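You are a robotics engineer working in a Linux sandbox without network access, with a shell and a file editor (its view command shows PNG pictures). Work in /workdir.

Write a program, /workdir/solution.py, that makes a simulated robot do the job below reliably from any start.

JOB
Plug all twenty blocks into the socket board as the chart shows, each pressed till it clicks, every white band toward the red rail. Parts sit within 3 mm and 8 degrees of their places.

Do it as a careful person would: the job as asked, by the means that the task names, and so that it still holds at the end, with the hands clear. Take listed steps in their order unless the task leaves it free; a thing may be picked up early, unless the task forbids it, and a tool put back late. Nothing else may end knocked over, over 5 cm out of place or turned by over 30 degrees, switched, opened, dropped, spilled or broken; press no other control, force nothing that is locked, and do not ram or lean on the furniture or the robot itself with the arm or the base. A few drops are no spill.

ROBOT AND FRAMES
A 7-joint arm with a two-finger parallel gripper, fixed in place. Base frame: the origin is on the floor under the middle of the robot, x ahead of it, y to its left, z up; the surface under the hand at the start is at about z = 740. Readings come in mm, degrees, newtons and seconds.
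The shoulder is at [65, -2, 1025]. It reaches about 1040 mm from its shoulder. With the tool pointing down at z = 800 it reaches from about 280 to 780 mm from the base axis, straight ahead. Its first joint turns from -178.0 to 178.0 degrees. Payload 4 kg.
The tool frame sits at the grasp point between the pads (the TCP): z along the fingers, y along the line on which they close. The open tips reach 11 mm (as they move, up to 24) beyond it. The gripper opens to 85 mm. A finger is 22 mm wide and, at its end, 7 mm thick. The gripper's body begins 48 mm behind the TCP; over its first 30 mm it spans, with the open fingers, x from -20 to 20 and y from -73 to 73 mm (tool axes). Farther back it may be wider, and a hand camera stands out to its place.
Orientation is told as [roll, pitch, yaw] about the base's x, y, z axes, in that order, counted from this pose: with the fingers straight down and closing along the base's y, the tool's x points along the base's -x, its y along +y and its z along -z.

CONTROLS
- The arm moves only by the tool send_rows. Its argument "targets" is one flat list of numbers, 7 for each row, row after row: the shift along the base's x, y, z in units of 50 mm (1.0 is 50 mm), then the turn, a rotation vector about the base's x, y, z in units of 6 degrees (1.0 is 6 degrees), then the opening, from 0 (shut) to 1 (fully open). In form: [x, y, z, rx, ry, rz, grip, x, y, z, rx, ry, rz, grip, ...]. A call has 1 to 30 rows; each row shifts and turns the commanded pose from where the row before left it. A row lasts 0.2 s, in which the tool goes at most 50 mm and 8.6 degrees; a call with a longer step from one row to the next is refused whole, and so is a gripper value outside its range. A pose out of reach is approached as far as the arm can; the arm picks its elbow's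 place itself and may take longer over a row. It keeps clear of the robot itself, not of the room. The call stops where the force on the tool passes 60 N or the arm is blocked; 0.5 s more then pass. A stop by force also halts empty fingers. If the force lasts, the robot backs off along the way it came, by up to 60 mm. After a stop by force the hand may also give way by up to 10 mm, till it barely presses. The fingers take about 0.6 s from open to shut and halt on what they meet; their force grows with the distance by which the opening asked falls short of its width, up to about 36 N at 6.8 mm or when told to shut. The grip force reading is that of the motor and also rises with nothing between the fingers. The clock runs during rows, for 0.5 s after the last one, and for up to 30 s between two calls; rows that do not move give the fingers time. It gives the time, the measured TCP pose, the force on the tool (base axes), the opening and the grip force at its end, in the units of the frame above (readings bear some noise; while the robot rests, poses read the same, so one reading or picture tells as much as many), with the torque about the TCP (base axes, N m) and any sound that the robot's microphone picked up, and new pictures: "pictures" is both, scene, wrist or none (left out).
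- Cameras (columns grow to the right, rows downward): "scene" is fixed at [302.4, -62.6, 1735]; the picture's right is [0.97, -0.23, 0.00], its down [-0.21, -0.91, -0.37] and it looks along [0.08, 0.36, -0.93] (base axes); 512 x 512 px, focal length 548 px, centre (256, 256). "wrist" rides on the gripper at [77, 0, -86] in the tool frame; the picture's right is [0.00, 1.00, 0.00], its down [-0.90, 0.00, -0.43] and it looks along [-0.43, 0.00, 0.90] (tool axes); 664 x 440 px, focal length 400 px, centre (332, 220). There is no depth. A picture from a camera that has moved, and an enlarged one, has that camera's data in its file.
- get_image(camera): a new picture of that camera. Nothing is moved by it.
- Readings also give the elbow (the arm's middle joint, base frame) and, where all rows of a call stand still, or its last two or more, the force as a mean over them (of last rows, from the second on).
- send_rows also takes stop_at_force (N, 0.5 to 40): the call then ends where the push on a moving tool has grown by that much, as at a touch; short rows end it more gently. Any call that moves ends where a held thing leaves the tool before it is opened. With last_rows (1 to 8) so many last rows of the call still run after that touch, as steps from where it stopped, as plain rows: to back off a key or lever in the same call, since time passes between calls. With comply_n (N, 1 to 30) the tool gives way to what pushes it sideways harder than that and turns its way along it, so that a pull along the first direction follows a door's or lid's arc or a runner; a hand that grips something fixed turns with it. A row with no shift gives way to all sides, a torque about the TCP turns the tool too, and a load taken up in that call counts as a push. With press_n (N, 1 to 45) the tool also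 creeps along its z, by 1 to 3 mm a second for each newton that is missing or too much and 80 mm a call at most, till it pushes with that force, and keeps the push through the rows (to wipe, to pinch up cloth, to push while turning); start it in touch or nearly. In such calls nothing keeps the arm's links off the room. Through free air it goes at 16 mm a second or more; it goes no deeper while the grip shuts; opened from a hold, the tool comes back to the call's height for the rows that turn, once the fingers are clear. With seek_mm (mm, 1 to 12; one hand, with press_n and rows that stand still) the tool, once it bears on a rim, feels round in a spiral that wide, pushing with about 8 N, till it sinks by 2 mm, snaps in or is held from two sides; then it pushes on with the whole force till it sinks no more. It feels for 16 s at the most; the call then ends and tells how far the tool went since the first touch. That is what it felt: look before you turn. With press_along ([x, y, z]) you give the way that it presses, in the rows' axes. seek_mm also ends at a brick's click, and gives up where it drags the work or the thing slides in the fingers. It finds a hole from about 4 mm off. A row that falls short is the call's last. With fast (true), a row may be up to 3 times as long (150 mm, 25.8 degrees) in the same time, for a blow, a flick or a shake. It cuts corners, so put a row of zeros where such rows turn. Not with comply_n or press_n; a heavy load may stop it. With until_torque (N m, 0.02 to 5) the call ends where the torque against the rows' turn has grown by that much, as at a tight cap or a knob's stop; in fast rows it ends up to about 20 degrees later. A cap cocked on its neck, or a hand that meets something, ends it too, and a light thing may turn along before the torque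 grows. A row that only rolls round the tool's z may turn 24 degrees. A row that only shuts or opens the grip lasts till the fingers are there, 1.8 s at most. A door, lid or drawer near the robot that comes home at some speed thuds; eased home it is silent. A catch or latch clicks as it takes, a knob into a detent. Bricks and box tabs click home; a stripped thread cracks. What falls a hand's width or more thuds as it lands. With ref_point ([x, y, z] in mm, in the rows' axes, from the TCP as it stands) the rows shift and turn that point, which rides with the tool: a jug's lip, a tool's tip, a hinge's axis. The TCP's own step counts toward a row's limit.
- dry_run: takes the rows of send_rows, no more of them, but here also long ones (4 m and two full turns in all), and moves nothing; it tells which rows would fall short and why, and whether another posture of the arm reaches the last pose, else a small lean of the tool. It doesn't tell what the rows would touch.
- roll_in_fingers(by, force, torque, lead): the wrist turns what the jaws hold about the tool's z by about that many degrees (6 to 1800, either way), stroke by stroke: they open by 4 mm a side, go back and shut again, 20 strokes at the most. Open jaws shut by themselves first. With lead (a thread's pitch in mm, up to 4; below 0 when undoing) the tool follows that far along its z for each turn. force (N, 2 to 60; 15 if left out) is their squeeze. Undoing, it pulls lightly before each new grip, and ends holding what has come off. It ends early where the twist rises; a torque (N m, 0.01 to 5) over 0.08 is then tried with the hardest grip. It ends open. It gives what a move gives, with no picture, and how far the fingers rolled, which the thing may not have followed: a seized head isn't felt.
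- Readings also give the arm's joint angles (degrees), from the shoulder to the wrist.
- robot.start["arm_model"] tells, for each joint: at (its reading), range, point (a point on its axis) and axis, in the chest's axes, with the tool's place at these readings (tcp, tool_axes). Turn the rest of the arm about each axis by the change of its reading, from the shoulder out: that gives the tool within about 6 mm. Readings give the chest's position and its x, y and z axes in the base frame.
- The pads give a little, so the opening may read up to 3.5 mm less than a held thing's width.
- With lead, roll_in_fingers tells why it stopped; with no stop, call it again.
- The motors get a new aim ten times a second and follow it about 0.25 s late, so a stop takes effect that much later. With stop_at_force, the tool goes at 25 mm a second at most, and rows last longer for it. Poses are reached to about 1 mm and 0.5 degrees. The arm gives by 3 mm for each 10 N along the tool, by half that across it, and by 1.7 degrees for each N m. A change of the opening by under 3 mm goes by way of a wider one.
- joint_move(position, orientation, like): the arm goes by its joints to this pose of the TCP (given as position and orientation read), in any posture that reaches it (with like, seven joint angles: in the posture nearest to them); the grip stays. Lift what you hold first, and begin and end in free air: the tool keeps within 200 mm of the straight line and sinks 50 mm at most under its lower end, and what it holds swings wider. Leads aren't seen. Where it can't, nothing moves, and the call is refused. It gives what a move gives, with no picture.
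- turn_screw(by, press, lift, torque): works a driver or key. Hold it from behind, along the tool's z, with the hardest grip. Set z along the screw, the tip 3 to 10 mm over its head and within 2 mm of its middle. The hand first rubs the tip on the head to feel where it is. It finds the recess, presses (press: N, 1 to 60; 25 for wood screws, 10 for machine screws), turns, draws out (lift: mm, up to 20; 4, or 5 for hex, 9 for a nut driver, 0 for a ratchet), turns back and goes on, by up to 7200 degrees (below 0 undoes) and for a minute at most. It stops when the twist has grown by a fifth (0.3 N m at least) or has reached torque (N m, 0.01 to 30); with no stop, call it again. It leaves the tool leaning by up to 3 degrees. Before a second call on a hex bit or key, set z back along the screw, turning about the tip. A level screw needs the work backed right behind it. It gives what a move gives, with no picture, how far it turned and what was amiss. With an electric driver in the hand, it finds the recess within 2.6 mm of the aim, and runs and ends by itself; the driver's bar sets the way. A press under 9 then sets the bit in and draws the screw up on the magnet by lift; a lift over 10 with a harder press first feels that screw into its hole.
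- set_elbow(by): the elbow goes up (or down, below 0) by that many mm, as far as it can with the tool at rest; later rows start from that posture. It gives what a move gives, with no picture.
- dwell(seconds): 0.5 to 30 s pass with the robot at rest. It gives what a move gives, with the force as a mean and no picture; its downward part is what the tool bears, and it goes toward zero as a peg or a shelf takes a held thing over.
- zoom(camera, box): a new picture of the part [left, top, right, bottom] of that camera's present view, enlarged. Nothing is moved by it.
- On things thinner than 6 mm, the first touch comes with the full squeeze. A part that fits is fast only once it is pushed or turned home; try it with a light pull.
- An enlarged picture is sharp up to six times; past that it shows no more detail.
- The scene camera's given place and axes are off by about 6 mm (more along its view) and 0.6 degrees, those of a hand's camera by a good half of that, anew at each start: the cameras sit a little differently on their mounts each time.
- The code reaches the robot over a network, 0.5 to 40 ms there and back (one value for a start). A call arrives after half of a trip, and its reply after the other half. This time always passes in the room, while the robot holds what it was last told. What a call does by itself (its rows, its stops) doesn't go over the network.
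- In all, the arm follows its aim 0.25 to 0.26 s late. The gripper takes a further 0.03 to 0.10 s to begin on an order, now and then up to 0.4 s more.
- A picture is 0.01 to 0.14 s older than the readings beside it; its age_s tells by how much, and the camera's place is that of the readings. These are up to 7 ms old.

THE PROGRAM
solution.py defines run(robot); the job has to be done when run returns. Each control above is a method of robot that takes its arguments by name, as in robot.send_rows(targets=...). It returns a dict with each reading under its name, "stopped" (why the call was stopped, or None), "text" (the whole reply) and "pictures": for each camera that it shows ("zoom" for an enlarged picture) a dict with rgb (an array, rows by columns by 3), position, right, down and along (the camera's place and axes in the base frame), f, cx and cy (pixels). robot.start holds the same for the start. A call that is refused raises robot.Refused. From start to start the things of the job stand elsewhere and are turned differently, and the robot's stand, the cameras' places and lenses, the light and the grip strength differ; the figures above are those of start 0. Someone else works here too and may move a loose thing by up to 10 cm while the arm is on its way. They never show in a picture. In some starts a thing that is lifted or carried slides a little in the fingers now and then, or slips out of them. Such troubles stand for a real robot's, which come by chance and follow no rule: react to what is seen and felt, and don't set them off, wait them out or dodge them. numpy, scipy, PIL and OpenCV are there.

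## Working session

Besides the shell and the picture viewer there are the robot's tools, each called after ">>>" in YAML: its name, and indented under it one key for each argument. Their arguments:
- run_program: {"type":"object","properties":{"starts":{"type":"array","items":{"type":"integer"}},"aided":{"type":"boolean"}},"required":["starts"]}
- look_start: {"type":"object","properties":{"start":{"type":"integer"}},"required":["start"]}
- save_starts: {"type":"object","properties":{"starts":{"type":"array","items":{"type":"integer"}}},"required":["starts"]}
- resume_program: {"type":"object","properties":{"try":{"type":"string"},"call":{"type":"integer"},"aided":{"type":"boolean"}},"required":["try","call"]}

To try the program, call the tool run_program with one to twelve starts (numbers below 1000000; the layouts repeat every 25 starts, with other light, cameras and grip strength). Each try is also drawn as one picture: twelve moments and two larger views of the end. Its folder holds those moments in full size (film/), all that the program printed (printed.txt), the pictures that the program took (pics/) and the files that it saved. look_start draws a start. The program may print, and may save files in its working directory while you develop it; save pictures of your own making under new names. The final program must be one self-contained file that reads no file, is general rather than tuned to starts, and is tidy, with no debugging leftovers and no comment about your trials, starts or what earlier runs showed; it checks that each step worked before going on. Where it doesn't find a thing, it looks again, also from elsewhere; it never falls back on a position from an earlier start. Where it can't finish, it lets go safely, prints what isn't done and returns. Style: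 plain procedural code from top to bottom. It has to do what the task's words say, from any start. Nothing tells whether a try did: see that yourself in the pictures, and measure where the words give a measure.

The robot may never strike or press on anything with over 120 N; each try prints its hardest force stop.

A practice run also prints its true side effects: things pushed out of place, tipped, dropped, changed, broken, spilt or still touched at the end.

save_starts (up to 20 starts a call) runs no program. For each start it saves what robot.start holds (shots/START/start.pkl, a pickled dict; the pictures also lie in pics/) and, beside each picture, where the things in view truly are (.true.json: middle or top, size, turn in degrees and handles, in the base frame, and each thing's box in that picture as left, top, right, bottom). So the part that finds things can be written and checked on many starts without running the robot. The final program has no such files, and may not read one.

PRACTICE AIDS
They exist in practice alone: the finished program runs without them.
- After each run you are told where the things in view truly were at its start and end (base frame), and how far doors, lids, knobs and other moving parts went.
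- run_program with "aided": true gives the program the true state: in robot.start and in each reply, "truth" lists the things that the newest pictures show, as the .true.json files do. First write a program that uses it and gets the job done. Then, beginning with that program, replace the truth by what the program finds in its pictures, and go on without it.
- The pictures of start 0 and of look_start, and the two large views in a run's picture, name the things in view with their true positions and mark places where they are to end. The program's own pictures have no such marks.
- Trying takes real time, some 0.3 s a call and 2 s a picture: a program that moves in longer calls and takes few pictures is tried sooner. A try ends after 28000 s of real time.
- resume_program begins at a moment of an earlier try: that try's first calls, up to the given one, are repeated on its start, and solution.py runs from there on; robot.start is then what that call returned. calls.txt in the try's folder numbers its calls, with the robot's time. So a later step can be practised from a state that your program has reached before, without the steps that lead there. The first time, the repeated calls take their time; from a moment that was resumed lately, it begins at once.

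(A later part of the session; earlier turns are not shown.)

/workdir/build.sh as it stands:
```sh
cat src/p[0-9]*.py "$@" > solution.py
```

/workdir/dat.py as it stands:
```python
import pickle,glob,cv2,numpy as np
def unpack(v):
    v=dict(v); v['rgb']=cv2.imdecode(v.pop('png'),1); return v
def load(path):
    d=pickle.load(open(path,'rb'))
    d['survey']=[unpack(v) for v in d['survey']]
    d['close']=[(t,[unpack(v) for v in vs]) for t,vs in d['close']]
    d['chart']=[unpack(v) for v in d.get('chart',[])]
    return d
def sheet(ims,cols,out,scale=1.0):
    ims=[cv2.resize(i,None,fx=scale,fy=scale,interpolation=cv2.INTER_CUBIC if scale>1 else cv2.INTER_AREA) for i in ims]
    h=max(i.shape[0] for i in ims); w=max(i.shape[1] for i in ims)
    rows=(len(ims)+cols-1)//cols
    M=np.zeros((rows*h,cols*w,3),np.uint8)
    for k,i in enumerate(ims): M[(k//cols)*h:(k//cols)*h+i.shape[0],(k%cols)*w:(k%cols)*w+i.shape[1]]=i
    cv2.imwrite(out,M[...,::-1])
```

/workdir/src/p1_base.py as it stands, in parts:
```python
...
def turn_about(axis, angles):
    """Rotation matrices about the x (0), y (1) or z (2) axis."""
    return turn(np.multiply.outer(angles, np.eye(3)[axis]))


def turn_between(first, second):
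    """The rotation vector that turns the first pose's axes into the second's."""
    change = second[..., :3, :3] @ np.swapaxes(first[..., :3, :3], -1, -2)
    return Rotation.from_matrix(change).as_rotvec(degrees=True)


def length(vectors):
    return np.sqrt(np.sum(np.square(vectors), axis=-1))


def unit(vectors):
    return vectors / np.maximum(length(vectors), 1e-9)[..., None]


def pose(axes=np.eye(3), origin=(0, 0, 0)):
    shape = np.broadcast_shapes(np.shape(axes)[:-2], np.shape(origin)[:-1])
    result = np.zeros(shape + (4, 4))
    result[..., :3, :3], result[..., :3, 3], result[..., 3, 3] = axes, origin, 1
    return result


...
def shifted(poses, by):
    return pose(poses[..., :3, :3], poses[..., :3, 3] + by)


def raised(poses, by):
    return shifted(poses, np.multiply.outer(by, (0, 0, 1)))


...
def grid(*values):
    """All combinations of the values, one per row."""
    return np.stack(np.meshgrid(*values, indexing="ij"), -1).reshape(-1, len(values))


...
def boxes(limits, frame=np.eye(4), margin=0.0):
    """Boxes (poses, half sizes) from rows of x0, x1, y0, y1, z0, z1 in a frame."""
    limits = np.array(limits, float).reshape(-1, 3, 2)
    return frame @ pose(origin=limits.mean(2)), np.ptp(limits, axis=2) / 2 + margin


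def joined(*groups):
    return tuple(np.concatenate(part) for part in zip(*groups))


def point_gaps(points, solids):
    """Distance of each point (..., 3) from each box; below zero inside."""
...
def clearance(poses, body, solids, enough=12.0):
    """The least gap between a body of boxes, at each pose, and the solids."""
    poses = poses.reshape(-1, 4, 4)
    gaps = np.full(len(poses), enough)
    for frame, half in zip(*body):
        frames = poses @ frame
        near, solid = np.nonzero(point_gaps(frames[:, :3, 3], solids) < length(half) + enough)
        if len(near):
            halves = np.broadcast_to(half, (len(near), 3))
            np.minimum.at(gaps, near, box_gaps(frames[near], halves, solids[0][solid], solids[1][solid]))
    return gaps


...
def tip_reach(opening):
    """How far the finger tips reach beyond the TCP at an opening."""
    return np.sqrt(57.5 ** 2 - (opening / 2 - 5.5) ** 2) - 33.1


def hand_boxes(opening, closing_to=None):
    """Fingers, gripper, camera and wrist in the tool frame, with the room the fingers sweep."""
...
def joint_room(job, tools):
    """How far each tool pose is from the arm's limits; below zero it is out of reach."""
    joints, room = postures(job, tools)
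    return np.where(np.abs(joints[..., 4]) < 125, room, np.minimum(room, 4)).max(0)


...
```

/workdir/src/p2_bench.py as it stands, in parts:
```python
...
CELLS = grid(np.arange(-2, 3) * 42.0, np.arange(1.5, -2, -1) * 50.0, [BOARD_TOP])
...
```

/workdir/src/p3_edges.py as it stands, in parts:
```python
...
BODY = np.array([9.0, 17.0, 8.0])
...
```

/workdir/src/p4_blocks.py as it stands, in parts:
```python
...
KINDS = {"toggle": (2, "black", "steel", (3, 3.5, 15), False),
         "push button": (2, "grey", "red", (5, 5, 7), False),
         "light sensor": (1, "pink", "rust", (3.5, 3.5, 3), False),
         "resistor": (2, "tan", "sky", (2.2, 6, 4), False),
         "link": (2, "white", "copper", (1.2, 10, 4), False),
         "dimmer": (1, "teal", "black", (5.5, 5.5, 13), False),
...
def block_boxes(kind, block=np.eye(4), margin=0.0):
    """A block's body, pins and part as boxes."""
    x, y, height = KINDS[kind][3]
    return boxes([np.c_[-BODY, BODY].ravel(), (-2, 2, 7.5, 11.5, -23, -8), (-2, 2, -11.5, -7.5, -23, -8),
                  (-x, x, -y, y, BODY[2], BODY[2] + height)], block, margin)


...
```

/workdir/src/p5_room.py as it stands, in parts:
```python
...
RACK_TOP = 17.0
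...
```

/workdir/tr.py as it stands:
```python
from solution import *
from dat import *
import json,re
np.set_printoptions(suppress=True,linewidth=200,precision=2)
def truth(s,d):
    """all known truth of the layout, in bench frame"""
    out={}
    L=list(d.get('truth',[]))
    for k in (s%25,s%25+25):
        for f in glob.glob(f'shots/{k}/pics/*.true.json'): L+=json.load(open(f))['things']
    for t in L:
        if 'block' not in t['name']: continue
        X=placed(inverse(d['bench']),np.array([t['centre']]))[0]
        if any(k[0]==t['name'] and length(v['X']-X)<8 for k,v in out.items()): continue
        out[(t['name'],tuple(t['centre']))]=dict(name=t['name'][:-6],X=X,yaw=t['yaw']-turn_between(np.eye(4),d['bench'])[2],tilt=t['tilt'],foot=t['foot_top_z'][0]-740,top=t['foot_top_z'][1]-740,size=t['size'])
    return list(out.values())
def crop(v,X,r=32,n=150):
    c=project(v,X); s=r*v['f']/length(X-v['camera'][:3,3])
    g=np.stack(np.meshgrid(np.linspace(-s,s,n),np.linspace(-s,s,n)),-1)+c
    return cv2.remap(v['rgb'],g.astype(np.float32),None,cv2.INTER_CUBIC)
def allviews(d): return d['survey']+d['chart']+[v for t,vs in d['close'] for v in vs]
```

View /workdir/v/m.png

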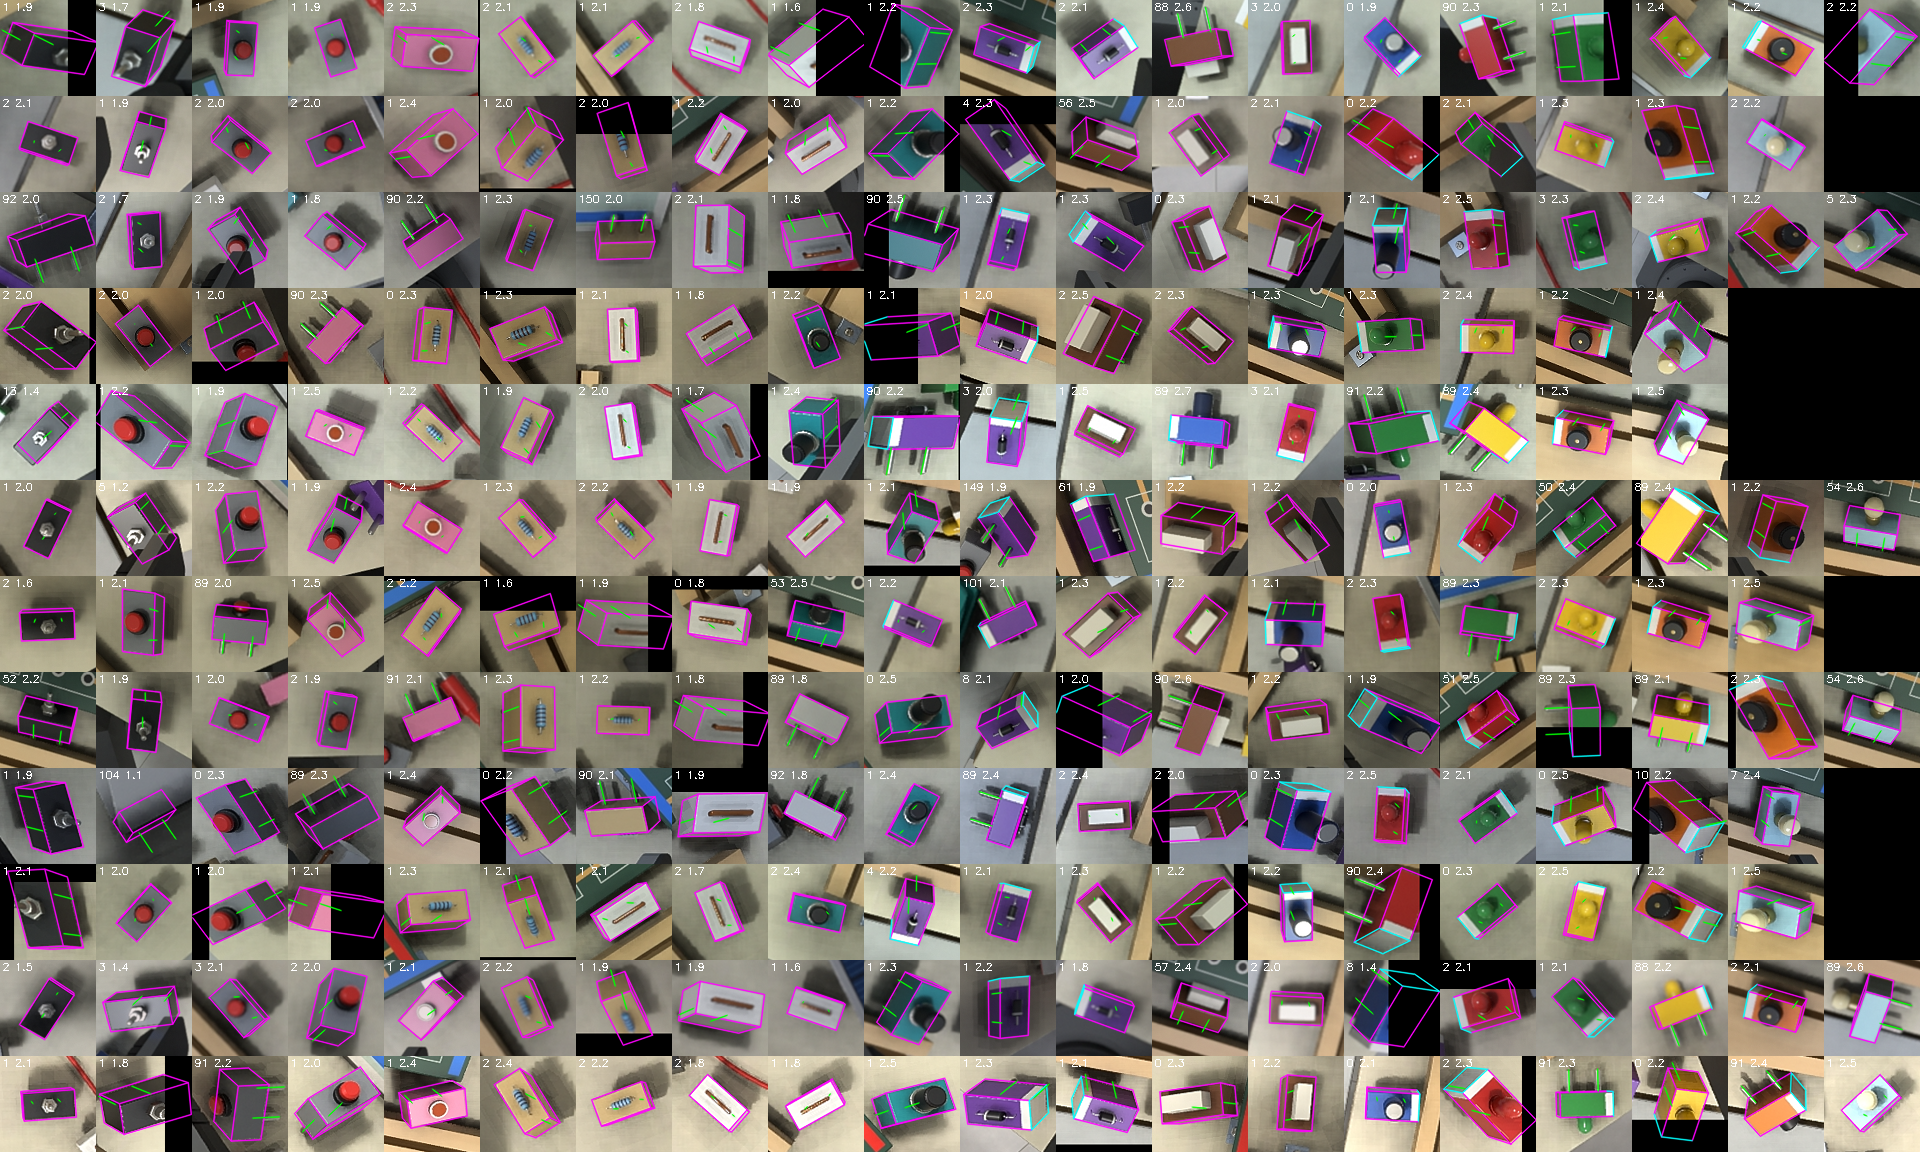

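```bash
cd /workdir; cat > src/p6_plan.py <<'E'


# ---------------------------------------------------------------- choosing a grip

TABLE = boxes([(-2000, 2000, -2000, 2000, -50, 0)])


@functools.cache
def all_grips():
    """Tool poses in a block's frame, with the width that each grips and the cost of its hold."""
    tools, widths, costs = [], [], []
    for axis, asides in ((0, (0, -5, 5, -10, 10, -15, 15)), (1, (0, -3, 3, -6, 6)), (2, (-24, 24, -21, 21, -18, 18))):
        width, closing = 2 * BODY[axis], np.eye(3)[axis]
        face = grid(*[[0] if other == axis else np.arange(0.5 - half, half) for other, half in enumerate(BODY)])
        for side, angle in grid((1, -1), np.arange(0, 360, 7.5)):
            along = turn_about(axis, angle) @ np.eye(3)[2 if axis < 2 else 0]
            axes = np.array([np.cross(side * closing, along), side * closing, along]).T
            spots = face @ axes
            for aside, depth in grid(asides, (12, 9, 7, 5, 3.5, 2, 0.5, -1, -2.5)):
                touched = spots[(np.abs(spots[:, 0] - aside) < 11) & (spots[:, 2] < depth)]
                if len(touched) >= 45:
                    tools.append(pose(axes, axes @ (aside, 0, depth - tip_reach(width))))
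                    widths.append(width)
                    costs.append(220 / len(touched) + (length(touched.mean(0)) / 9) ** 2 + (0, 0.5, 3)[axis])
    return np.array(tools), np.array(widths), np.array(costs)


def slant(tools):
    return np.degrees(np.arccos(np.clip(-tools[..., 2, 2], -1, 1)))


def way_out(tools):
    """The steepest direction in which open fingers slide off what is between them."""
    closing = tools[..., :3, 1]
    return unit((0, 0, 1) - closing * closing[..., 2:])


def squeeze_cost(gaps, least):
    """A cost that grows as a clearance shrinks, and is infinite below the least one."""
    return np.where(gaps < least, np.inf, 3 / np.maximum(gaps - least + 0.8, 0.1) ** 1.3)


def reach_cost(job, tools):
    room = np.minimum(joint_room(job, tools), joint_room(job, raised(tools, 60)))
    return np.where(room < 2, np.inf, 0.15 * np.maximum(14 - room, 0))


def near(solids, place, radius):
    close = point_gaps(np.asarray(place)[None], solids)[0] < radius
    return solids[0][close], solids[1][close]


def obstacles(job, place, but=None):
    """All that stands round a place, but for one block."""
    blocks = [block_boxes(block["kind"], block["pose"]) for block in job["loose"] + job["plugged"] if block is not but]
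    return joined(near(joined(job["supports"], *blocks), place, 190), *job["tall"].values())


def path_gaps(tools, ways, body, solids):
    """The least clearance of a body that leaves each tool pose along a way; beyond the start it counts for less."""
    gaps = clearance(tools, body, solids)
    for far in (10, 25, 50):
        free = np.nonzero(gaps > 0)[0]
        gaps[free] = np.minimum(gaps[free], clearance(shifted(tools[free], far * ways[free]), body, solids))
    return gaps


def pick_costs(job, block, chosen):
    """For some of the grips, the cost of taking a block by them and the opening to come with."""
    grips, widths, _ = all_grips()
    tools = block["pose"] @ grips[chosen]
    solids, own = obstacles(job, block["pose"][:3, 3], block), block_boxes(block["kind"], block["pose"])
    clutter = near(job["clutter"], block["pose"][:3, 3], 130)
    costs, openings = np.full(len(chosen), np.inf), np.zeros(len(chosen))
    for width in np.unique(widths[chosen]):
        rows = np.nonzero(widths[chosen] == width)[0]
        floor = clearance(tools[rows], hand_boxes(width), TABLE)
        fits = (floor > 1.2) & (clearance(tools[rows], hand_boxes(width), (own[0][1:], own[1][1:])) > 0.8)
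        rows, floor = rows[fits], floor[fits]
        for gap, extra in ((2.5, 2.0), (4.0, 0.7), (6.5, 0.0)):
            hand = hand_boxes(width + 2 * gap, width)
            gaps = path_gaps(tools[rows], way_out(tools[rows]), hand, solids)
            cost = extra + squeeze_cost(gaps, 0.5) + 0.5 * squeeze_cost(floor, 1.2)
            cost += np.clip(2 - clearance(tools[rows], hand, clutter), 0, 6)
            better = cost < costs[rows]
            costs[rows[better]], openings[rows[better]] = cost[better], width + 2 * gap
            rows, floor = rows[gaps > 0.5], floor[gaps > 0.5]
    for tried in block["tried"]:
        costs += 4 * np.exp(-(length(turn_between(tried, tools)) / 20) ** 2)
    return costs + 0.6 * (slant(tools) / 45) ** 2, openings


def put_costs(job, block, tools, width):
    """The cost of setting a block down with the tool at each pose, and the opening to let go with."""
    costs, openings = np.full(len(tools), np.inf), np.zeros(len(tools))
    rows = np.nonzero(slant(tools) < 66)[0]
    if len(rows):
        solids = joined(obstacles(job, tools[rows[0], :3, 3], block), TABLE)
        base = reach_cost(job, tools) + (slant(tools) / 45) ** 2
        rows = rows[np.isfinite(base[rows])]
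        for gap, extra in ((2.0, 0.5), (3.5, 0.0)):
            gaps = path_gaps(tools[rows], np.tile((0, 0, 1), (len(rows), 1)), hand_boxes(width + 2 * gap, width), solids)
            cost = base[rows] + extra + squeeze_cost(gaps, 0.8)
            better = cost < costs[rows]
            costs[rows[better]], openings[rows[better]] = cost[better], width + 2 * gap
            rows = rows[gaps > 0.8]
    return costs, openings


def cell_pose(cell, flip=0):
    return pose(turn_about(2, flip), CELLS[cell] + (0, 0, BODY[2]))


def destinations(job, block):
    """Where a block may go next, as (cost, cell or None, pose): its cell, else a rack, upright or on its side."""
    kind, taken = block["kind"], [other["cell"] for other in job["plugged"]]
    places = [(3 * block["refused"].count(cell), cell, cell_pose(cell, flip))
              for cell in range(len(CELLS)) if job["wanted"][cell] == kind and cell not in taken
              for flip in ((0,) if KINDS[kind][4] else (0, 180))]
    for rack, along in itertools.product(job["racks"], (0, -60, 60, -120, 120)):
        places += [(4.5 + 2 * block["parked"], None, rack @ pose(turn_about(2, flip), (slot, along, RACK_TOP + BODY[2])))
                   for slot in RACK_SLOTS for flip in (0, 180)]
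        places += [(11 + 2 * block["parked"], None,
                    rack @ pose(turn_about(2, yaw) @ turn_about(1, roll), (0, along, RACK_TOP + BODY[0])))
                   for yaw in (0, 180) for roll in (90, -90)]
    others = joined(*job["tall"].values(), *[block_boxes(other["kind"], other["pose"])
                                             for other in job["loose"] if other is not block])
    gaps = clearance(np.array([place[2] for place in places]), block_boxes(kind), others, 30.0)
    return [(cost + (cell is None) * (30 - gap) / 10, cell, goal) for (cost, cell, goal), gap in zip(places, gaps)
            if gap > (3 if cell is not None else 12)]


def plan_move(job, block):
    """The cheapest way to take a block and set it down at one of its destinations."""
    grips, widths, holds = all_grips()
    tools = block["pose"] @ grips
    chosen = np.nonzero((slant(tools) < 66) & (np.abs(tools[:, 2, 1]) < 0.75))[0]
    costs = holds[chosen] + reach_cost(job, tools[chosen])
    chosen, costs = chosen[np.isfinite(costs)], costs[np.isfinite(costs)]
    picks, openings = pick_costs(job, block, chosen)
    costs = costs + picks
    others = [block_boxes(other["kind"], other["pose"], -1.0) for other in job["loose"] if other is not block]
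    if others:
        lifted = raised(block["pose"], np.array([5.0, 12.0, 22.0]))
        costs = costs + 5 * (clearance(lifted, block_boxes(block["kind"]), joined(*others)).min() < 0)
    best = {"cost": np.inf}
    for extra, cell, goal in sorted(destinations(job, block), key=lambda place: place[0]):
        for width in np.unique(widths[chosen]):
            rows = np.nonzero((widths[chosen] == width) & (costs + extra + 0.5 < best["cost"]))[0]
            rows = rows[slant(goal @ grips[chosen[rows]]) < 66]
            rows = rows[np.argsort(costs[rows])[:250]]
            totals = costs[rows] + extra + put_costs(job, block, goal @ grips[chosen[rows]], width)[0]
            if len(rows) and totals.min() < best["cost"]:
                row = rows[totals.argmin()]
                best = {"cost": totals.min(), "grip": grips[chosen[row]], "width": width, "opening": openings[row],
                        "cell": cell, "goal": goal}
    return best
E
python3 - <<'E'
s=open('/workdir/src/p1_base.py').read()
s=s.replace('''    gaps = np.full(len(poses), enough)
    for frame, half in zip(*body):
''','''    gaps = np.full(len(poses), enough)
    for frame, half in zip(*body) if len(poses) and len(solids[0]) else []:
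''')
open('/workdir/src/p1_base.py','w').write(s)
E
sh build.sh; cat > g1.py <<'E'
from tr import *
import time,sys
for s in map(int,sys.argv[1:]):
    job=pickle.load(open(glob.glob(f'runs/*_start{s}/job.pkl')[-1],'rb')); job['arm'].pop('side',0)
    job['loose']=[dict(f,tried=[],refused=[],parked=0) for f in pickle.load(open(f'v/found{s}.pkl','rb')) if f['score']>1.2]; job['plugged']=[]; job['clutter']=boxes([])
    t0=time.time(); o=[]; easy=[]
    for b in job['loose']:
        p=plan_move(job,b); tilt=np.degrees(np.arccos(b['pose'][2,2]))
        if np.isinf(p['cost']): o.append(f"{b['kind']} t{tilt:.0f} {b['pose'][:3,3].round()} NONE"); continue
        if p['cost']<3.5: easy.append(round(float(p['cost']),1)); continue
        o.append(f"{b['kind'][:6]} t{tilt:.0f} c{p['cost']:.1f} w{p['width']:.0f}/{p['opening']:.0f} {slant(b['pose']@p['grip']):.0f}>{slant(p['goal']@p['grip']):.0f} {'cell' if p['cell'] is not None else 'slot' if p['goal'][2,2]>.5 else 'side'}")
    print(s,round((time.time()-t0)/len(job['loose']),2),len(all_grips()[0]),easy,' | '.join(o),flush=True)
E
(python3 g1.py 100 101 102 103 104 105 > o1.txt & python3 g1.py 106 107 108 109 110 111 > o2.txt; wait); cat o1.txt o2.txt
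```

```text
100 2.71 12626 [1.9, 2.6, 1.5, 1.5, 1.8, 1.6, 1.5, 1.6, 1.6, 1.5, 1.6, 1.9, 2.2, 1.5, 2.3, 1.5, 1.5, 1.8] power  t88 c6.8 w34/47 28>60 cell | red la t90 c13.5 w34/47 7>8 side
101 2.17 12626 [1.6, 2.5, 2.0, 1.5, 2.0, 1.5, 2.3, 1.5, 1.5, 1.8, 1.8, 1.5, 1.9, 2.2, 1.5, 1.5, 1.5] power  t56 c5.2 w34/47 41>15 cell | push b t2 c5.1 w18/31 24>22 cell
102 1.48 12626 [2.0, 1.5, 1.7, 2.4, 1.8, 2.5, 2.0, 1.5, 2.4, 1.9, 1.8, 1.9, 1.5, 1.6, 1.5, 1.9] dimmer t90 c7.7 w34/42 38>52 cell | light  t90 c13.4 w34/47 1>0 side | toggle t92 [ -83. -140.    9.] NONE | resist t150 c15.3 w34/47 45>15 side
103 1.47 12626 [1.5, 1.6, 2.2, 1.5, 1.8, 2.4, 1.9, 1.8, 2.0, 1.6, 1.5, 2.0, 1.8, 1.6, 1.5] light  t90 c15.3 w34/42 0>0 side | buzzer t1 c4.1 w18/31 23>22 cell | link t1 [288. 244.  23.] NONE
104 1.29 12626 [1.8, 1.8, 1.6, 1.5, 1.8, 1.5, 1.5, 1.8, 1.5, 1.5, 1.5, 1.7, 2.1] capaci t89 c13.4 w34/47 1>0 side | yellow t89 c20.5 w16/29 15>15 side | green  t91 c16.3 w34/39 1>0 side | diode t90 c21.2 w34/39 23>23 side | resistor t1 [288. 233.  23.] NONE
105 1.89 12626 [1.5, 1.6, 1.6, 1.7, 1.6, 1.5, 1.9, 1.5, 2.0, 1.8, 1.7, 1.6, 2.5, 2.3, 1.5] bulb t54 c5.1 w34/47 39>15 cell | green  t50 c5.1 w34/47 35>15 cell | yellow t89 c20.5 w16/29 15>15 side | diode t149 c15.3 w34/47 14>45 side | diode t61 c9.7 w34/47 31>30 cell
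106 1.84 12626 [1.9, 1.8, 1.7, 1.8, 2.6, 1.5, 1.9, 2.4, 1.5, 1.7, 2.1, 1.9, 1.6, 1.7] dimmer t53 c5.3 w34/47 30>23 cell | red lamp t2 [284. 175.  23.] NONE | green  t89 c17.2 w34/47 39>38 side | diode t101 c14.0 w34/47 4>15 side | push b t89 c7.2 w34/47 29>60 cell
107 1.22 12626 [1.5, 1.6, 1.7, 2.2, 1.9, 1.6, 2.0, 1.7, 2.1, 1.8, 1.7, 1.8] bulb t54 c4.8 w34/47 39>15 cell | power  t90 c17.6 w34/42 1>0 side | red la t51 c7.4 w34/47 29>23 cell | green  t89 c6.8 w34/47 29>60 cell | toggle t52 c5.9 w34/47 30>22 cell | light  t91 c18.6 w34/39 14>15 side | yellow t89 c16.9 w34/39 1>0 side | link t89 c13.4 w34/47 1>0 side
108 1.5 12626 [1.9, 2.2, 2.1, 1.9, 1.7, 1.8, 1.6, 1.5, 2.3, 1.6, 1.5, 1.9, 1.7, 2.0] diode t89 c6.5 w34/47 36>52 cell | push b t89 c13.4 w34/47 1>0 side | resistor t90 [  76. -134.    9.] NONE | link t92 c25.0 w16/29 8>8 side
109 1.59 12626 [1.8, 2.1, 2.0, 1.9, 2.2, 1.5, 1.8, 2.8, 1.8, 1.8, 1.7, 2.2, 2.7, 2.2, 1.5, 1.5, 1.5, 1.5] red la t90 c20.4 w16/29 14>15 side
110 1.79 12626 [1.7, 1.6, 1.7, 2.0, 2.5, 2.0, 1.8, 3.3, 1.7, 1.5, 1.5, 1.5, 1.5, 1.5, 1.5, 1.6] bulb t89 c20.4 w16/29 16>15 side | power  t57 c5.2 w34/47 34>22 cell | yellow t88 c13.4 w34/47 3>0 side | link t1 c17.8 w34/47 53>38 side
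111 1.86 12626 [1.5, 1.8, 2.3, 1.5, 1.8, 1.5, 2.5, 2.5, 1.6, 1.6, 1.6, 1.9, 1.7, 1.5, 1.8, 1.5] buzzer t91 c14.5 w34/47 1>0 side | resist t2 c3.8 w18/31 38>38 cell | green  t91 c13.3 w34/47 1>0 side | push b t91 c7.4 w34/47 31>60 cell
```

```bash
cd /workdir; ls; wc -l src/*; cat src/p1_base.py
```

```text
__pycache__
bf.py
boards.pkl
build.sh
cal0.py
chartm.py
cols.pkl
dat.py
ex.py
f1.py
f2.py
f3.py
f4.py
f5.py
f6.py
f7.py
f8.py
g1.py
geo.py
kin.py
m2.py
m3.py
mont.py
o1.txt
o2.txt
pics
rect.py
runs
shots
solution.py
src
st.py
start0
t1.py
tr.py
upright.pkl
v
   57 src/collect.py
  384 src/p1_base.py
  161 src/p2_bench.py
  110 src/p3_edges.py
  312 src/p4_blocks.py
   99 src/p5_room.py
  157 src/p6_plan.py
 1280 total
"""Plug twenty blocks into the socket board as the chart shows.

Lengths are in mm and angles in degrees.  A pose is a 4 x 4 matrix.  Once the
board is found, all poses are in the bench frame: its origin is on the table
under the board's middle, y points at the red rail and z points up.  A block's
own frame is in the middle of its body: y points at the band, the pins along -z.
"""
import functools
import itertools

import cv2
import numpy as np
from scipy.ndimage import gaussian_filter, maximum_filter
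from scipy.optimize import least_squares, linear_sum_assignment
from scipy.spatial.transform import Rotation

cv2.setNumThreads(1)

TOOL_DOWN = np.diag([-1.0, 1.0, -1.0])
CAMERA_PLACE = np.array([77.0, 0.0, -86.2])
CAMERA_PITCH = 25.5
FULLY_OPEN = 85.0
TRAVEL_HEIGHT = 70.0


# ---------------------------------------------------------------- geometry

def turn(vectors):
    """Rotation matrices for rotation vectors."""
    return Rotation.from_rotvec(np.array(vectors, float), degrees=True).as_matrix()


def turn_about(axis, angles):
    """Rotation matrices about the x (0), y (1) or z (2) axis."""
    return turn(np.multiply.outer(angles, np.eye(3)[axis]))


def turn_between(first, second):
    """The rotation vector that turns the first pose's axes into the second's."""
    change = second[..., :3, :3] @ np.swapaxes(first[..., :3, :3], -1, -2)
    return Rotation.from_matrix(change).as_rotvec(degrees=True)


def length(vectors):
    return np.sqrt(np.sum(np.square(vectors), axis=-1))


def unit(vectors):
    return vectors / np.maximum(length(vectors), 1e-9)[..., None]


def pose(axes=np.eye(3), origin=(0, 0, 0)):
    shape = np.broadcast_shapes(np.shape(axes)[:-2], np.shape(origin)[:-1])
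    result = np.zeros(shape + (4, 4))
    result[..., :3, :3], result[..., :3, 3], result[..., 3, 3] = axes, origin, 1
    return result


def inverse(poses):
    return np.linalg.inv(poses)


def shifted(poses, by):
    return pose(poses[..., :3, :3], poses[..., :3, 3] + by)


def raised(poses, by):
    return shifted(poses, np.multiply.outer(by, (0, 0, 1)))


def placed(poses, points):
    """Points (n, 3) of a body, as they lie at each of its poses."""
    return points @ np.swapaxes(poses[..., :3, :3], -1, -2) + poses[..., None, :3, 3]


def grid(*values):
    """All combinations of the values, one per row."""
    return np.stack(np.meshgrid(*values, indexing="ij"), -1).reshape(-1, len(values))


def line_between(first, second, count):
    part = np.linspace(0, 1, count + 1)[:, None]
    axes = turn(part * turn_between(first, second)) @ first[:3, :3]
    return pose(axes, (1 - part) * first[:3, 3] + part * second[:3, 3])


def boxes(limits, frame=np.eye(4), margin=0.0):
    """Boxes (poses, half sizes) from rows of x0, x1, y0, y1, z0, z1 in a frame."""
    limits = np.array(limits, float).reshape(-1, 3, 2)
    return frame @ pose(origin=limits.mean(2)), np.ptp(limits, axis=2) / 2 + margin


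def joined(*groups):
    return tuple(np.concatenate(part) for part in zip(*groups))


def point_gaps(points, solids):
    """Distance of each point (..., 3) from each box; below zero inside."""
    frames, halves = solids
    axes = frames[:, :3, :3]
    local = points @ axes.transpose(1, 0, 2).reshape(3, -1)
    local = local.reshape(points.shape[:-1] + (-1, 3)) - np.einsum("ki,kij->kj", frames[:, :3, 3], axes)
    beyond = np.abs(local) - halves
    return length(np.maximum(beyond, 0)) + np.minimum(beyond.max(-1), 0)


def box_gaps(first, first_half, second, second_half):
    """The widest gap along a separating axis, for pairs of boxes."""
    axes = np.swapaxes(first[:, :3, :3], 1, 2)
    mix = axes @ second[:, :3, :3]
    offset = np.einsum("nij,nj->ni", axes, second[:, :3, 3] - first[:, :3, 3])
    size = np.abs(mix)
    own = np.abs(offset) - first_half - np.einsum("nij,nj->ni", size, second_half)
    other = np.abs(np.einsum("ni,nij->nj", offset, mix)) - second_half - np.einsum("ni,nij->nj", first_half, size)
    a, b = [1, 2, 0], [2, 0, 1]
    crossed = (np.abs(offset[:, b, None] * mix[:, a] - offset[:, a, None] * mix[:, b])
               - first_half[:, a, None] * size[:, b] - first_half[:, b, None] * size[:, a]
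               - second_half[:, None, a] * size[:, :, b] - second_half[:, None, b] * size[:, :, a])
    sines = np.sqrt(np.maximum(1 - mix ** 2, 0))
    crossed = np.where(sines > 0.05, crossed / np.maximum(sines, 0.05), -np.inf)
    return np.maximum(np.maximum(own, other).max(1), crossed.max((1, 2)))


def clearance(poses, body, solids, enough=12.0):
    """The least gap between a body of boxes, at each pose, and the solids."""
    poses = poses.reshape(-1, 4, 4)
    gaps = np.full(len(poses), enough)
    for frame, half in zip(*body) if len(poses) and len(solids[0]) else []:
        frames = poses @ frame
        near, solid = np.nonzero(point_gaps(frames[:, :3, 3], solids) < length(half) + enough)
        if len(near):
            halves = np.broadcast_to(half, (len(near), 3))
            np.minimum.at(gaps, near, box_gaps(frames[near], halves, solids[0][solid], solids[1][solid]))
    return gaps


# ---------------------------------------------------------------- the arm

def tip_reach(opening):
    """How far the finger tips reach beyond the TCP at an opening."""
    return np.sqrt(57.5 ** 2 - (opening / 2 - 5.5) ** 2) - 33.1


def hand_boxes(opening, closing_to=None):
    """Fingers, gripper, camera and wrist in the tool frame, with the room the fingers sweep."""
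    narrow = opening if closing_to is None else closing_to
    tip, inner, outer = tip_reach(narrow), narrow / 2, opening / 2
    finger = [(11, inner, outer + 7.5, tip - 38, tip), (8, inner + 7, outer + 13.5, tip - 40, tip - 6.5),
              (15, inner, outer + 32, tip - 58, tip - 39), (19, 5, min(outer + 43, 75), tip - 74, tip - 55)]
    limits = [(-x, x, *sorted((side * y0, side * y1)), z0, z1) for x, y0, y1, z0, z1 in finger for side in (1, -1)]
    limits += [(-20, 20, -75, 75, -102, -48), (-39, 39, -42, 42, -270, -98), (-56, -30, -18, 18, -122, -81),
               (40, 100, -24, 24, -125, -78), (35, 82, -48, 48, -166, -138), (-55, 55, -55, 55, -365, -270)]
    return boxes(limits)


def arm_measures(start):
    model = start["arm_model"]
    points, axes = np.array(model["point"]), np.array(model["axis"])
    spans = np.diff([points[1], points[3], points[5], model["tcp"]], axis=0)
    upper, fore, hand = np.abs(np.sum(spans * axes[[2, 4, 6]], axis=1))
    return {"shoulder": np.array(start["chest position"]) + (*points[0, :2], points[1, 2]),
            "upper": upper, "fore": fore, "hand": hand, "range": np.array(model["range"])}


def forearm_axes(joints):
    return (turn_about(2, joints[:, 0]) @ turn_about(1, joints[:, 1])
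            @ turn_about(2, -joints[:, 2]) @ turn_about(1, joints[:, 3]))


def tool_at(job, joints):
    """Tool poses for rows of joint angles."""
    arm = job["arm"]
    upper = turn_about(2, joints[:, 0]) @ turn_about(1, joints[:, 1])
    fore = forearm_axes(joints)
    axes = fore @ turn_about(2, -joints[:, 4]) @ turn_about(1, joints[:, 5]) @ turn_about(2, 180 - joints[:, 6])
    origin = arm["shoulder"] + upper[:, :, 2] * arm["upper"] + fore[:, :, 2] * arm["fore"] + axes[:, :, 2] * arm["hand"]
    return inverse(job["bench"]) @ pose(axes, origin)


def postures(job, tools, swing=0.0):
    """Both elbow-up joint solutions (2, n, 7) for tool poses, and their room to the joints' ends."""
    arm = job["arm"]
    tools = job["bench"] @ tools.reshape(-1, 4, 4)
    wrist = tools[:, :3, 3] - arm["hand"] * tools[:, :3, 2] - arm["shoulder"]
    span = np.sum(wrist ** 2, 1) - arm["upper"] ** 2 - arm["fore"] ** 2
    bend = np.arccos(np.clip(span / (2 * arm["upper"] * arm["fore"]), -1, 1))
    out, up = arm["fore"] * np.sin(bend), arm["upper"] + arm["fore"] * np.cos(bend)
    radius = length(wrist[:, :2])
    aside = np.arcsin(np.clip(-out * np.sin(np.radians(swing)) / radius, -1, 1))
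    heading = np.arctan2(wrist[:, 1], wrist[:, 0]) - aside
    lean = np.arctan2(radius * np.cos(aside), wrist[:, 2]) - np.arctan2(out * np.cos(np.radians(swing)), up)
    first = np.degrees(np.stack([heading, lean, np.full(len(bend), np.radians(swing)), bend], 1))
    rest = np.swapaxes(forearm_axes(first), 1, 2) @ tools[:, :3, :3]
    last = np.degrees(np.stack([-np.arctan2(rest[:, 1, 2], rest[:, 0, 2]), np.arccos(np.clip(rest[:, 2, 2], -1, 1)),
                                np.pi - np.arctan2(rest[:, 2, 1], -rest[:, 2, 0])], 1))
    joints = np.stack([np.hstack([first, last]), np.hstack([first, last * (1, -1, 1) + (180, 0, 180)])])
    joints = (joints + 180) % 360 - 180
    room = np.minimum(joints - arm["range"][:, 0] - (0, 0, 0, 8, 0, 0, 0), arm["range"][:, 1] - joints).min(2)
    return joints, np.where((radius > 150) & (length(tools[:, :2, 3]) > 230), room, -90)


def joint_room(job, tools):
    """How far each tool pose is from the arm's limits; below zero it is out of reach."""
    joints, room = postures(job, tools)
    return np.where(np.abs(joints[..., 4]) < 125, room, np.minimum(room, 4)).max(0)


def best_posture(job, tool, near):
    """The joint angles for a tool pose that suit the arm and are close to the given ones."""
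    best, least = None, np.inf
    for swing in (0.0, 25.0, -25.0):
        for joints, room in zip(*postures(job, tool, swing)):
            cost = (0.25 * np.abs(joints[0] - near).max() + 2 * abs(swing) + 8 * max(14 - room[0], 0)
                    + max(abs(joints[0, 4]) - 90, 0))
            if room[0] > 1 and cost < least:
                best, least = joints[0], cost
    return best


# ---------------------------------------------------------------- readings and pictures

def take_reading(job, reply):
    """Keep what a reply tells about the hand, and return its picture as a view."""
    to_bench = inverse(job["bench"])
    if "position" in reply:
        axes = Rotation.from_euler("xyz", reply["orientation"], degrees=True).as_matrix() @ TOOL_DOWN
        job["read"] = pose(axes, reply["position"])
        job["joints"] = np.array(reply["joint angles"])
        job["force"] = to_bench[:3, :3] @ reply["wrist_force"]
        job["width"], job["stopped"] = reply["grip_width"], reply["stopped"]
        job["heard"] += " ".join(line for line in reply["text"].splitlines() if line.startswith("heard"))
        job["tool"] = to_bench @ shifted(job["read"], job["read_error"])
    picture = reply["pictures"].get("wrist") or reply["pictures"].get("zoom")
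    if picture is None:
        return None
    mount = pose(turn_about(2, 90) @ turn_about(0, -CAMERA_PITCH), CAMERA_PLACE)
    view = new_view(picture)
    tool = view["given"] @ inverse(mount)
    job["read_error"] = tool[:3, 3] - job["read"][:3, 3]
    job["tool"] = to_bench @ tool
    return aligned(job, view)


def new_view(picture):
    axes = Rotation.from_matrix(np.array([picture["right"], picture["down"], picture["along"]]).T).as_matrix()
    given = pose(axes, picture["position"])
    return {"rgb": picture["rgb"], "given": given, "camera": given, "f": picture["f"],
            "centre": np.array([picture["cx"], picture["cy"]]) - 0.5}


def aligned(job, view):
    """Put a wrist view into the bench frame, corrected for how the camera sits on its mount."""
    view["camera"] = inverse(job["bench"]) @ view["given"] @ job["mount_error"]
    view["tool"], view["opening"] = job["tool"], job["width"]
    return view


def project(view, points):
    local = (points - view["camera"][:3, 3]) @ view["camera"][:3, :3]
    return local[..., :2] * (view["f"] / np.maximum(local[..., 2:], 1.0)) + view["centre"]


def rays(view, pixels):
    local = np.concatenate([(pixels - view["centre"]) / view["f"], np.ones(pixels.shape[:-1] + (1,))], -1)
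    return unit(local @ view["camera"][:3, :3].T)


def sample(image, pixels):
    """The image at pixel places (..., 2); zero outside of it."""
    flat = pixels.reshape(-1, 2).astype(np.float32)
    padded = np.resize(flat, (len(flat) // 1024 + 1, 1024, 2)) if len(flat) > 30000 else flat[None]
    values = cv2.remap(image, padded, None, cv2.INTER_LINEAR).reshape((-1,) + image.shape[2:])
    return values[:len(flat)].reshape(pixels.shape[:-1] + image.shape[2:])


def top_view(view, image, xs, ys, height, frame=np.eye(4)):
    """The image redrawn on a plane of a frame: rows along y, columns along x."""
    points = placed(frame, grid(ys, xs, [height])[:, [1, 0, 2]])
    return sample(image, project(view, points).reshape(len(ys), len(xs), 2))


# ---------------------------------------------------------------- moving

def send(job, rows, **options):
    """Send rows of (shift, turn) in the bench frame at the present opening."""
    rows = np.array(rows, float).reshape(-1, 2, 3) @ job["bench"][:3, :3].T / [[50.0], [6.0]]
    rows = np.c_[rows.reshape(-1, 6), np.full(len(rows), job["opening"] / FULLY_OPEN)]
    return take_reading(job, job["robot"].send_rows(targets=rows.ravel().tolist(), **options))


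def rows_to(job, goal, step=45.0):
    shift, spin = goal[:3, 3] - job["tool"][:3, 3], turn_between(job["tool"], goal)
    count = int(np.clip(np.ceil(max(length(shift) / step, length(spin) / 8)), 1, 28))
    return [np.r_[shift, spin] / count] * count


def go_straight(job, goal, step=45.0, picture=False, **options):
    """Move along a straight line; with picture, come to rest and return a view."""
    rows = rows_to(job, goal, step)
    if picture:
        return send(job, rows + [np.zeros(6)], pictures="wrist", **options)
    return send(job, rows, **options)


def set_opening(job, opening):
    job["opening"] = float(np.clip(opening, 0, FULLY_OPEN))
    send(job, [np.zeros(6)])


def look(job):
    return take_reading(job, job["robot"].get_image(camera="wrist"))


def miss(job, goal):
    """How far the tool is from a pose, a degree counting as a millimetre."""
    return max(length(goal[:3, 3] - job["tool"][:3, 3]), length(turn_between(job["tool"], goal)))


def plan_leg(job, start, joints, goal):
    """A leg as (poses on the way, joint angles at its end, whether it is straight), or None."""
    end = best_posture(job, goal, joints)
    if end is None:
        return None
    angle = length(turn_between(start, goal))
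    count = int(max(length(goal[:3, 3] - start[:3, 3]) / 15, angle / 5)) + 1
    if angle < 65 and np.abs(end - joints)[[4, 6]].max() < 75 and abs(end[2] - joints[2]) < 30:
        poses = line_between(start, goal, count)
        if joint_room(job, poses).min() > 0:
            return poses, end, True
    part = np.linspace(0, 1, max(count, int(np.abs(end - joints).max() / 5)) + 1)[:, None]
    return tool_at(job, (1 - part) * joints + part * end), end, False


def plan_route(job, goal):
    """Legs to a pose that keep the hand and its load above the blocks and off the tall things."""
    body = joined(hand_boxes(max(job["width"], job["opening"])), *job["load"])
    solids = joined(boxes([(-2000, 2000, -2000, 2000, -50, TRAVEL_HEIGHT - 10)]), *job["tall"].values())
    start = job["tool"]
    least = min(clearance(np.array([start, goal]), body, solids).min() - 3, 7)
    backed = [shifted(end, -90 * end[:3, 2]) for end in (start, goal)]
    routes = [[], [raised(start, 50)], [raised(goal, 50)], [raised(start, 60), raised(goal, 60)],
              [backed[0]], [backed[1]], backed, [raised(start, 140), raised(goal, 140)], [job["home"]],
              [backed[0], job["home"]], [job["home"], backed[1]], [backed[0], job["home"], backed[1]],
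              [raised(start, 120), job["home"], raised(goal, 120)]]
    for stops in routes:
        legs, here, joints = [], start, job["joints"]
        for stop in stops + [goal]:
            leg = plan_leg(job, here, joints, stop)
            if leg is None or clearance(leg[0], body, solids).min() < least:
                break
            legs.append((stop, leg[1], leg[2]))
            here, joints = stop, leg[1]
        else:
            yield legs


def go_by_joints(job, goal, joints):
    target = job["bench"] @ goal
    angles = Rotation.from_matrix(target[:3, :3] @ TOOL_DOWN).as_euler("xyz", degrees=True)
    try:
        take_reading(job, job["robot"].joint_move(position=target[:3, 3].tolist(), orientation=angles.tolist(),
                                                  like=joints.tolist()))
    except job["robot"].Refused:
        pass


def load_lost(job):
    return bool(job["load"]) and job["width"] < 12


def travel(job, goal):
    """Go to a pose in free air; tell whether the tool got there."""
    for attempt in range(3):
        legs = next(itertools.islice(plan_route(job, goal), attempt, None), None)
        for stop, joints, straight in legs or []:
            if straight:
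                go_straight(job, stop)
            if miss(job, stop) > 6 and not load_lost(job):
                go_by_joints(job, stop, joints)
            if miss(job, stop) > 6 or load_lost(job):
                break
        if legs is None or load_lost(job) or miss(job, goal) <= 6:
            break
    return miss(job, goal) <= 6 and not load_lost(job)
```

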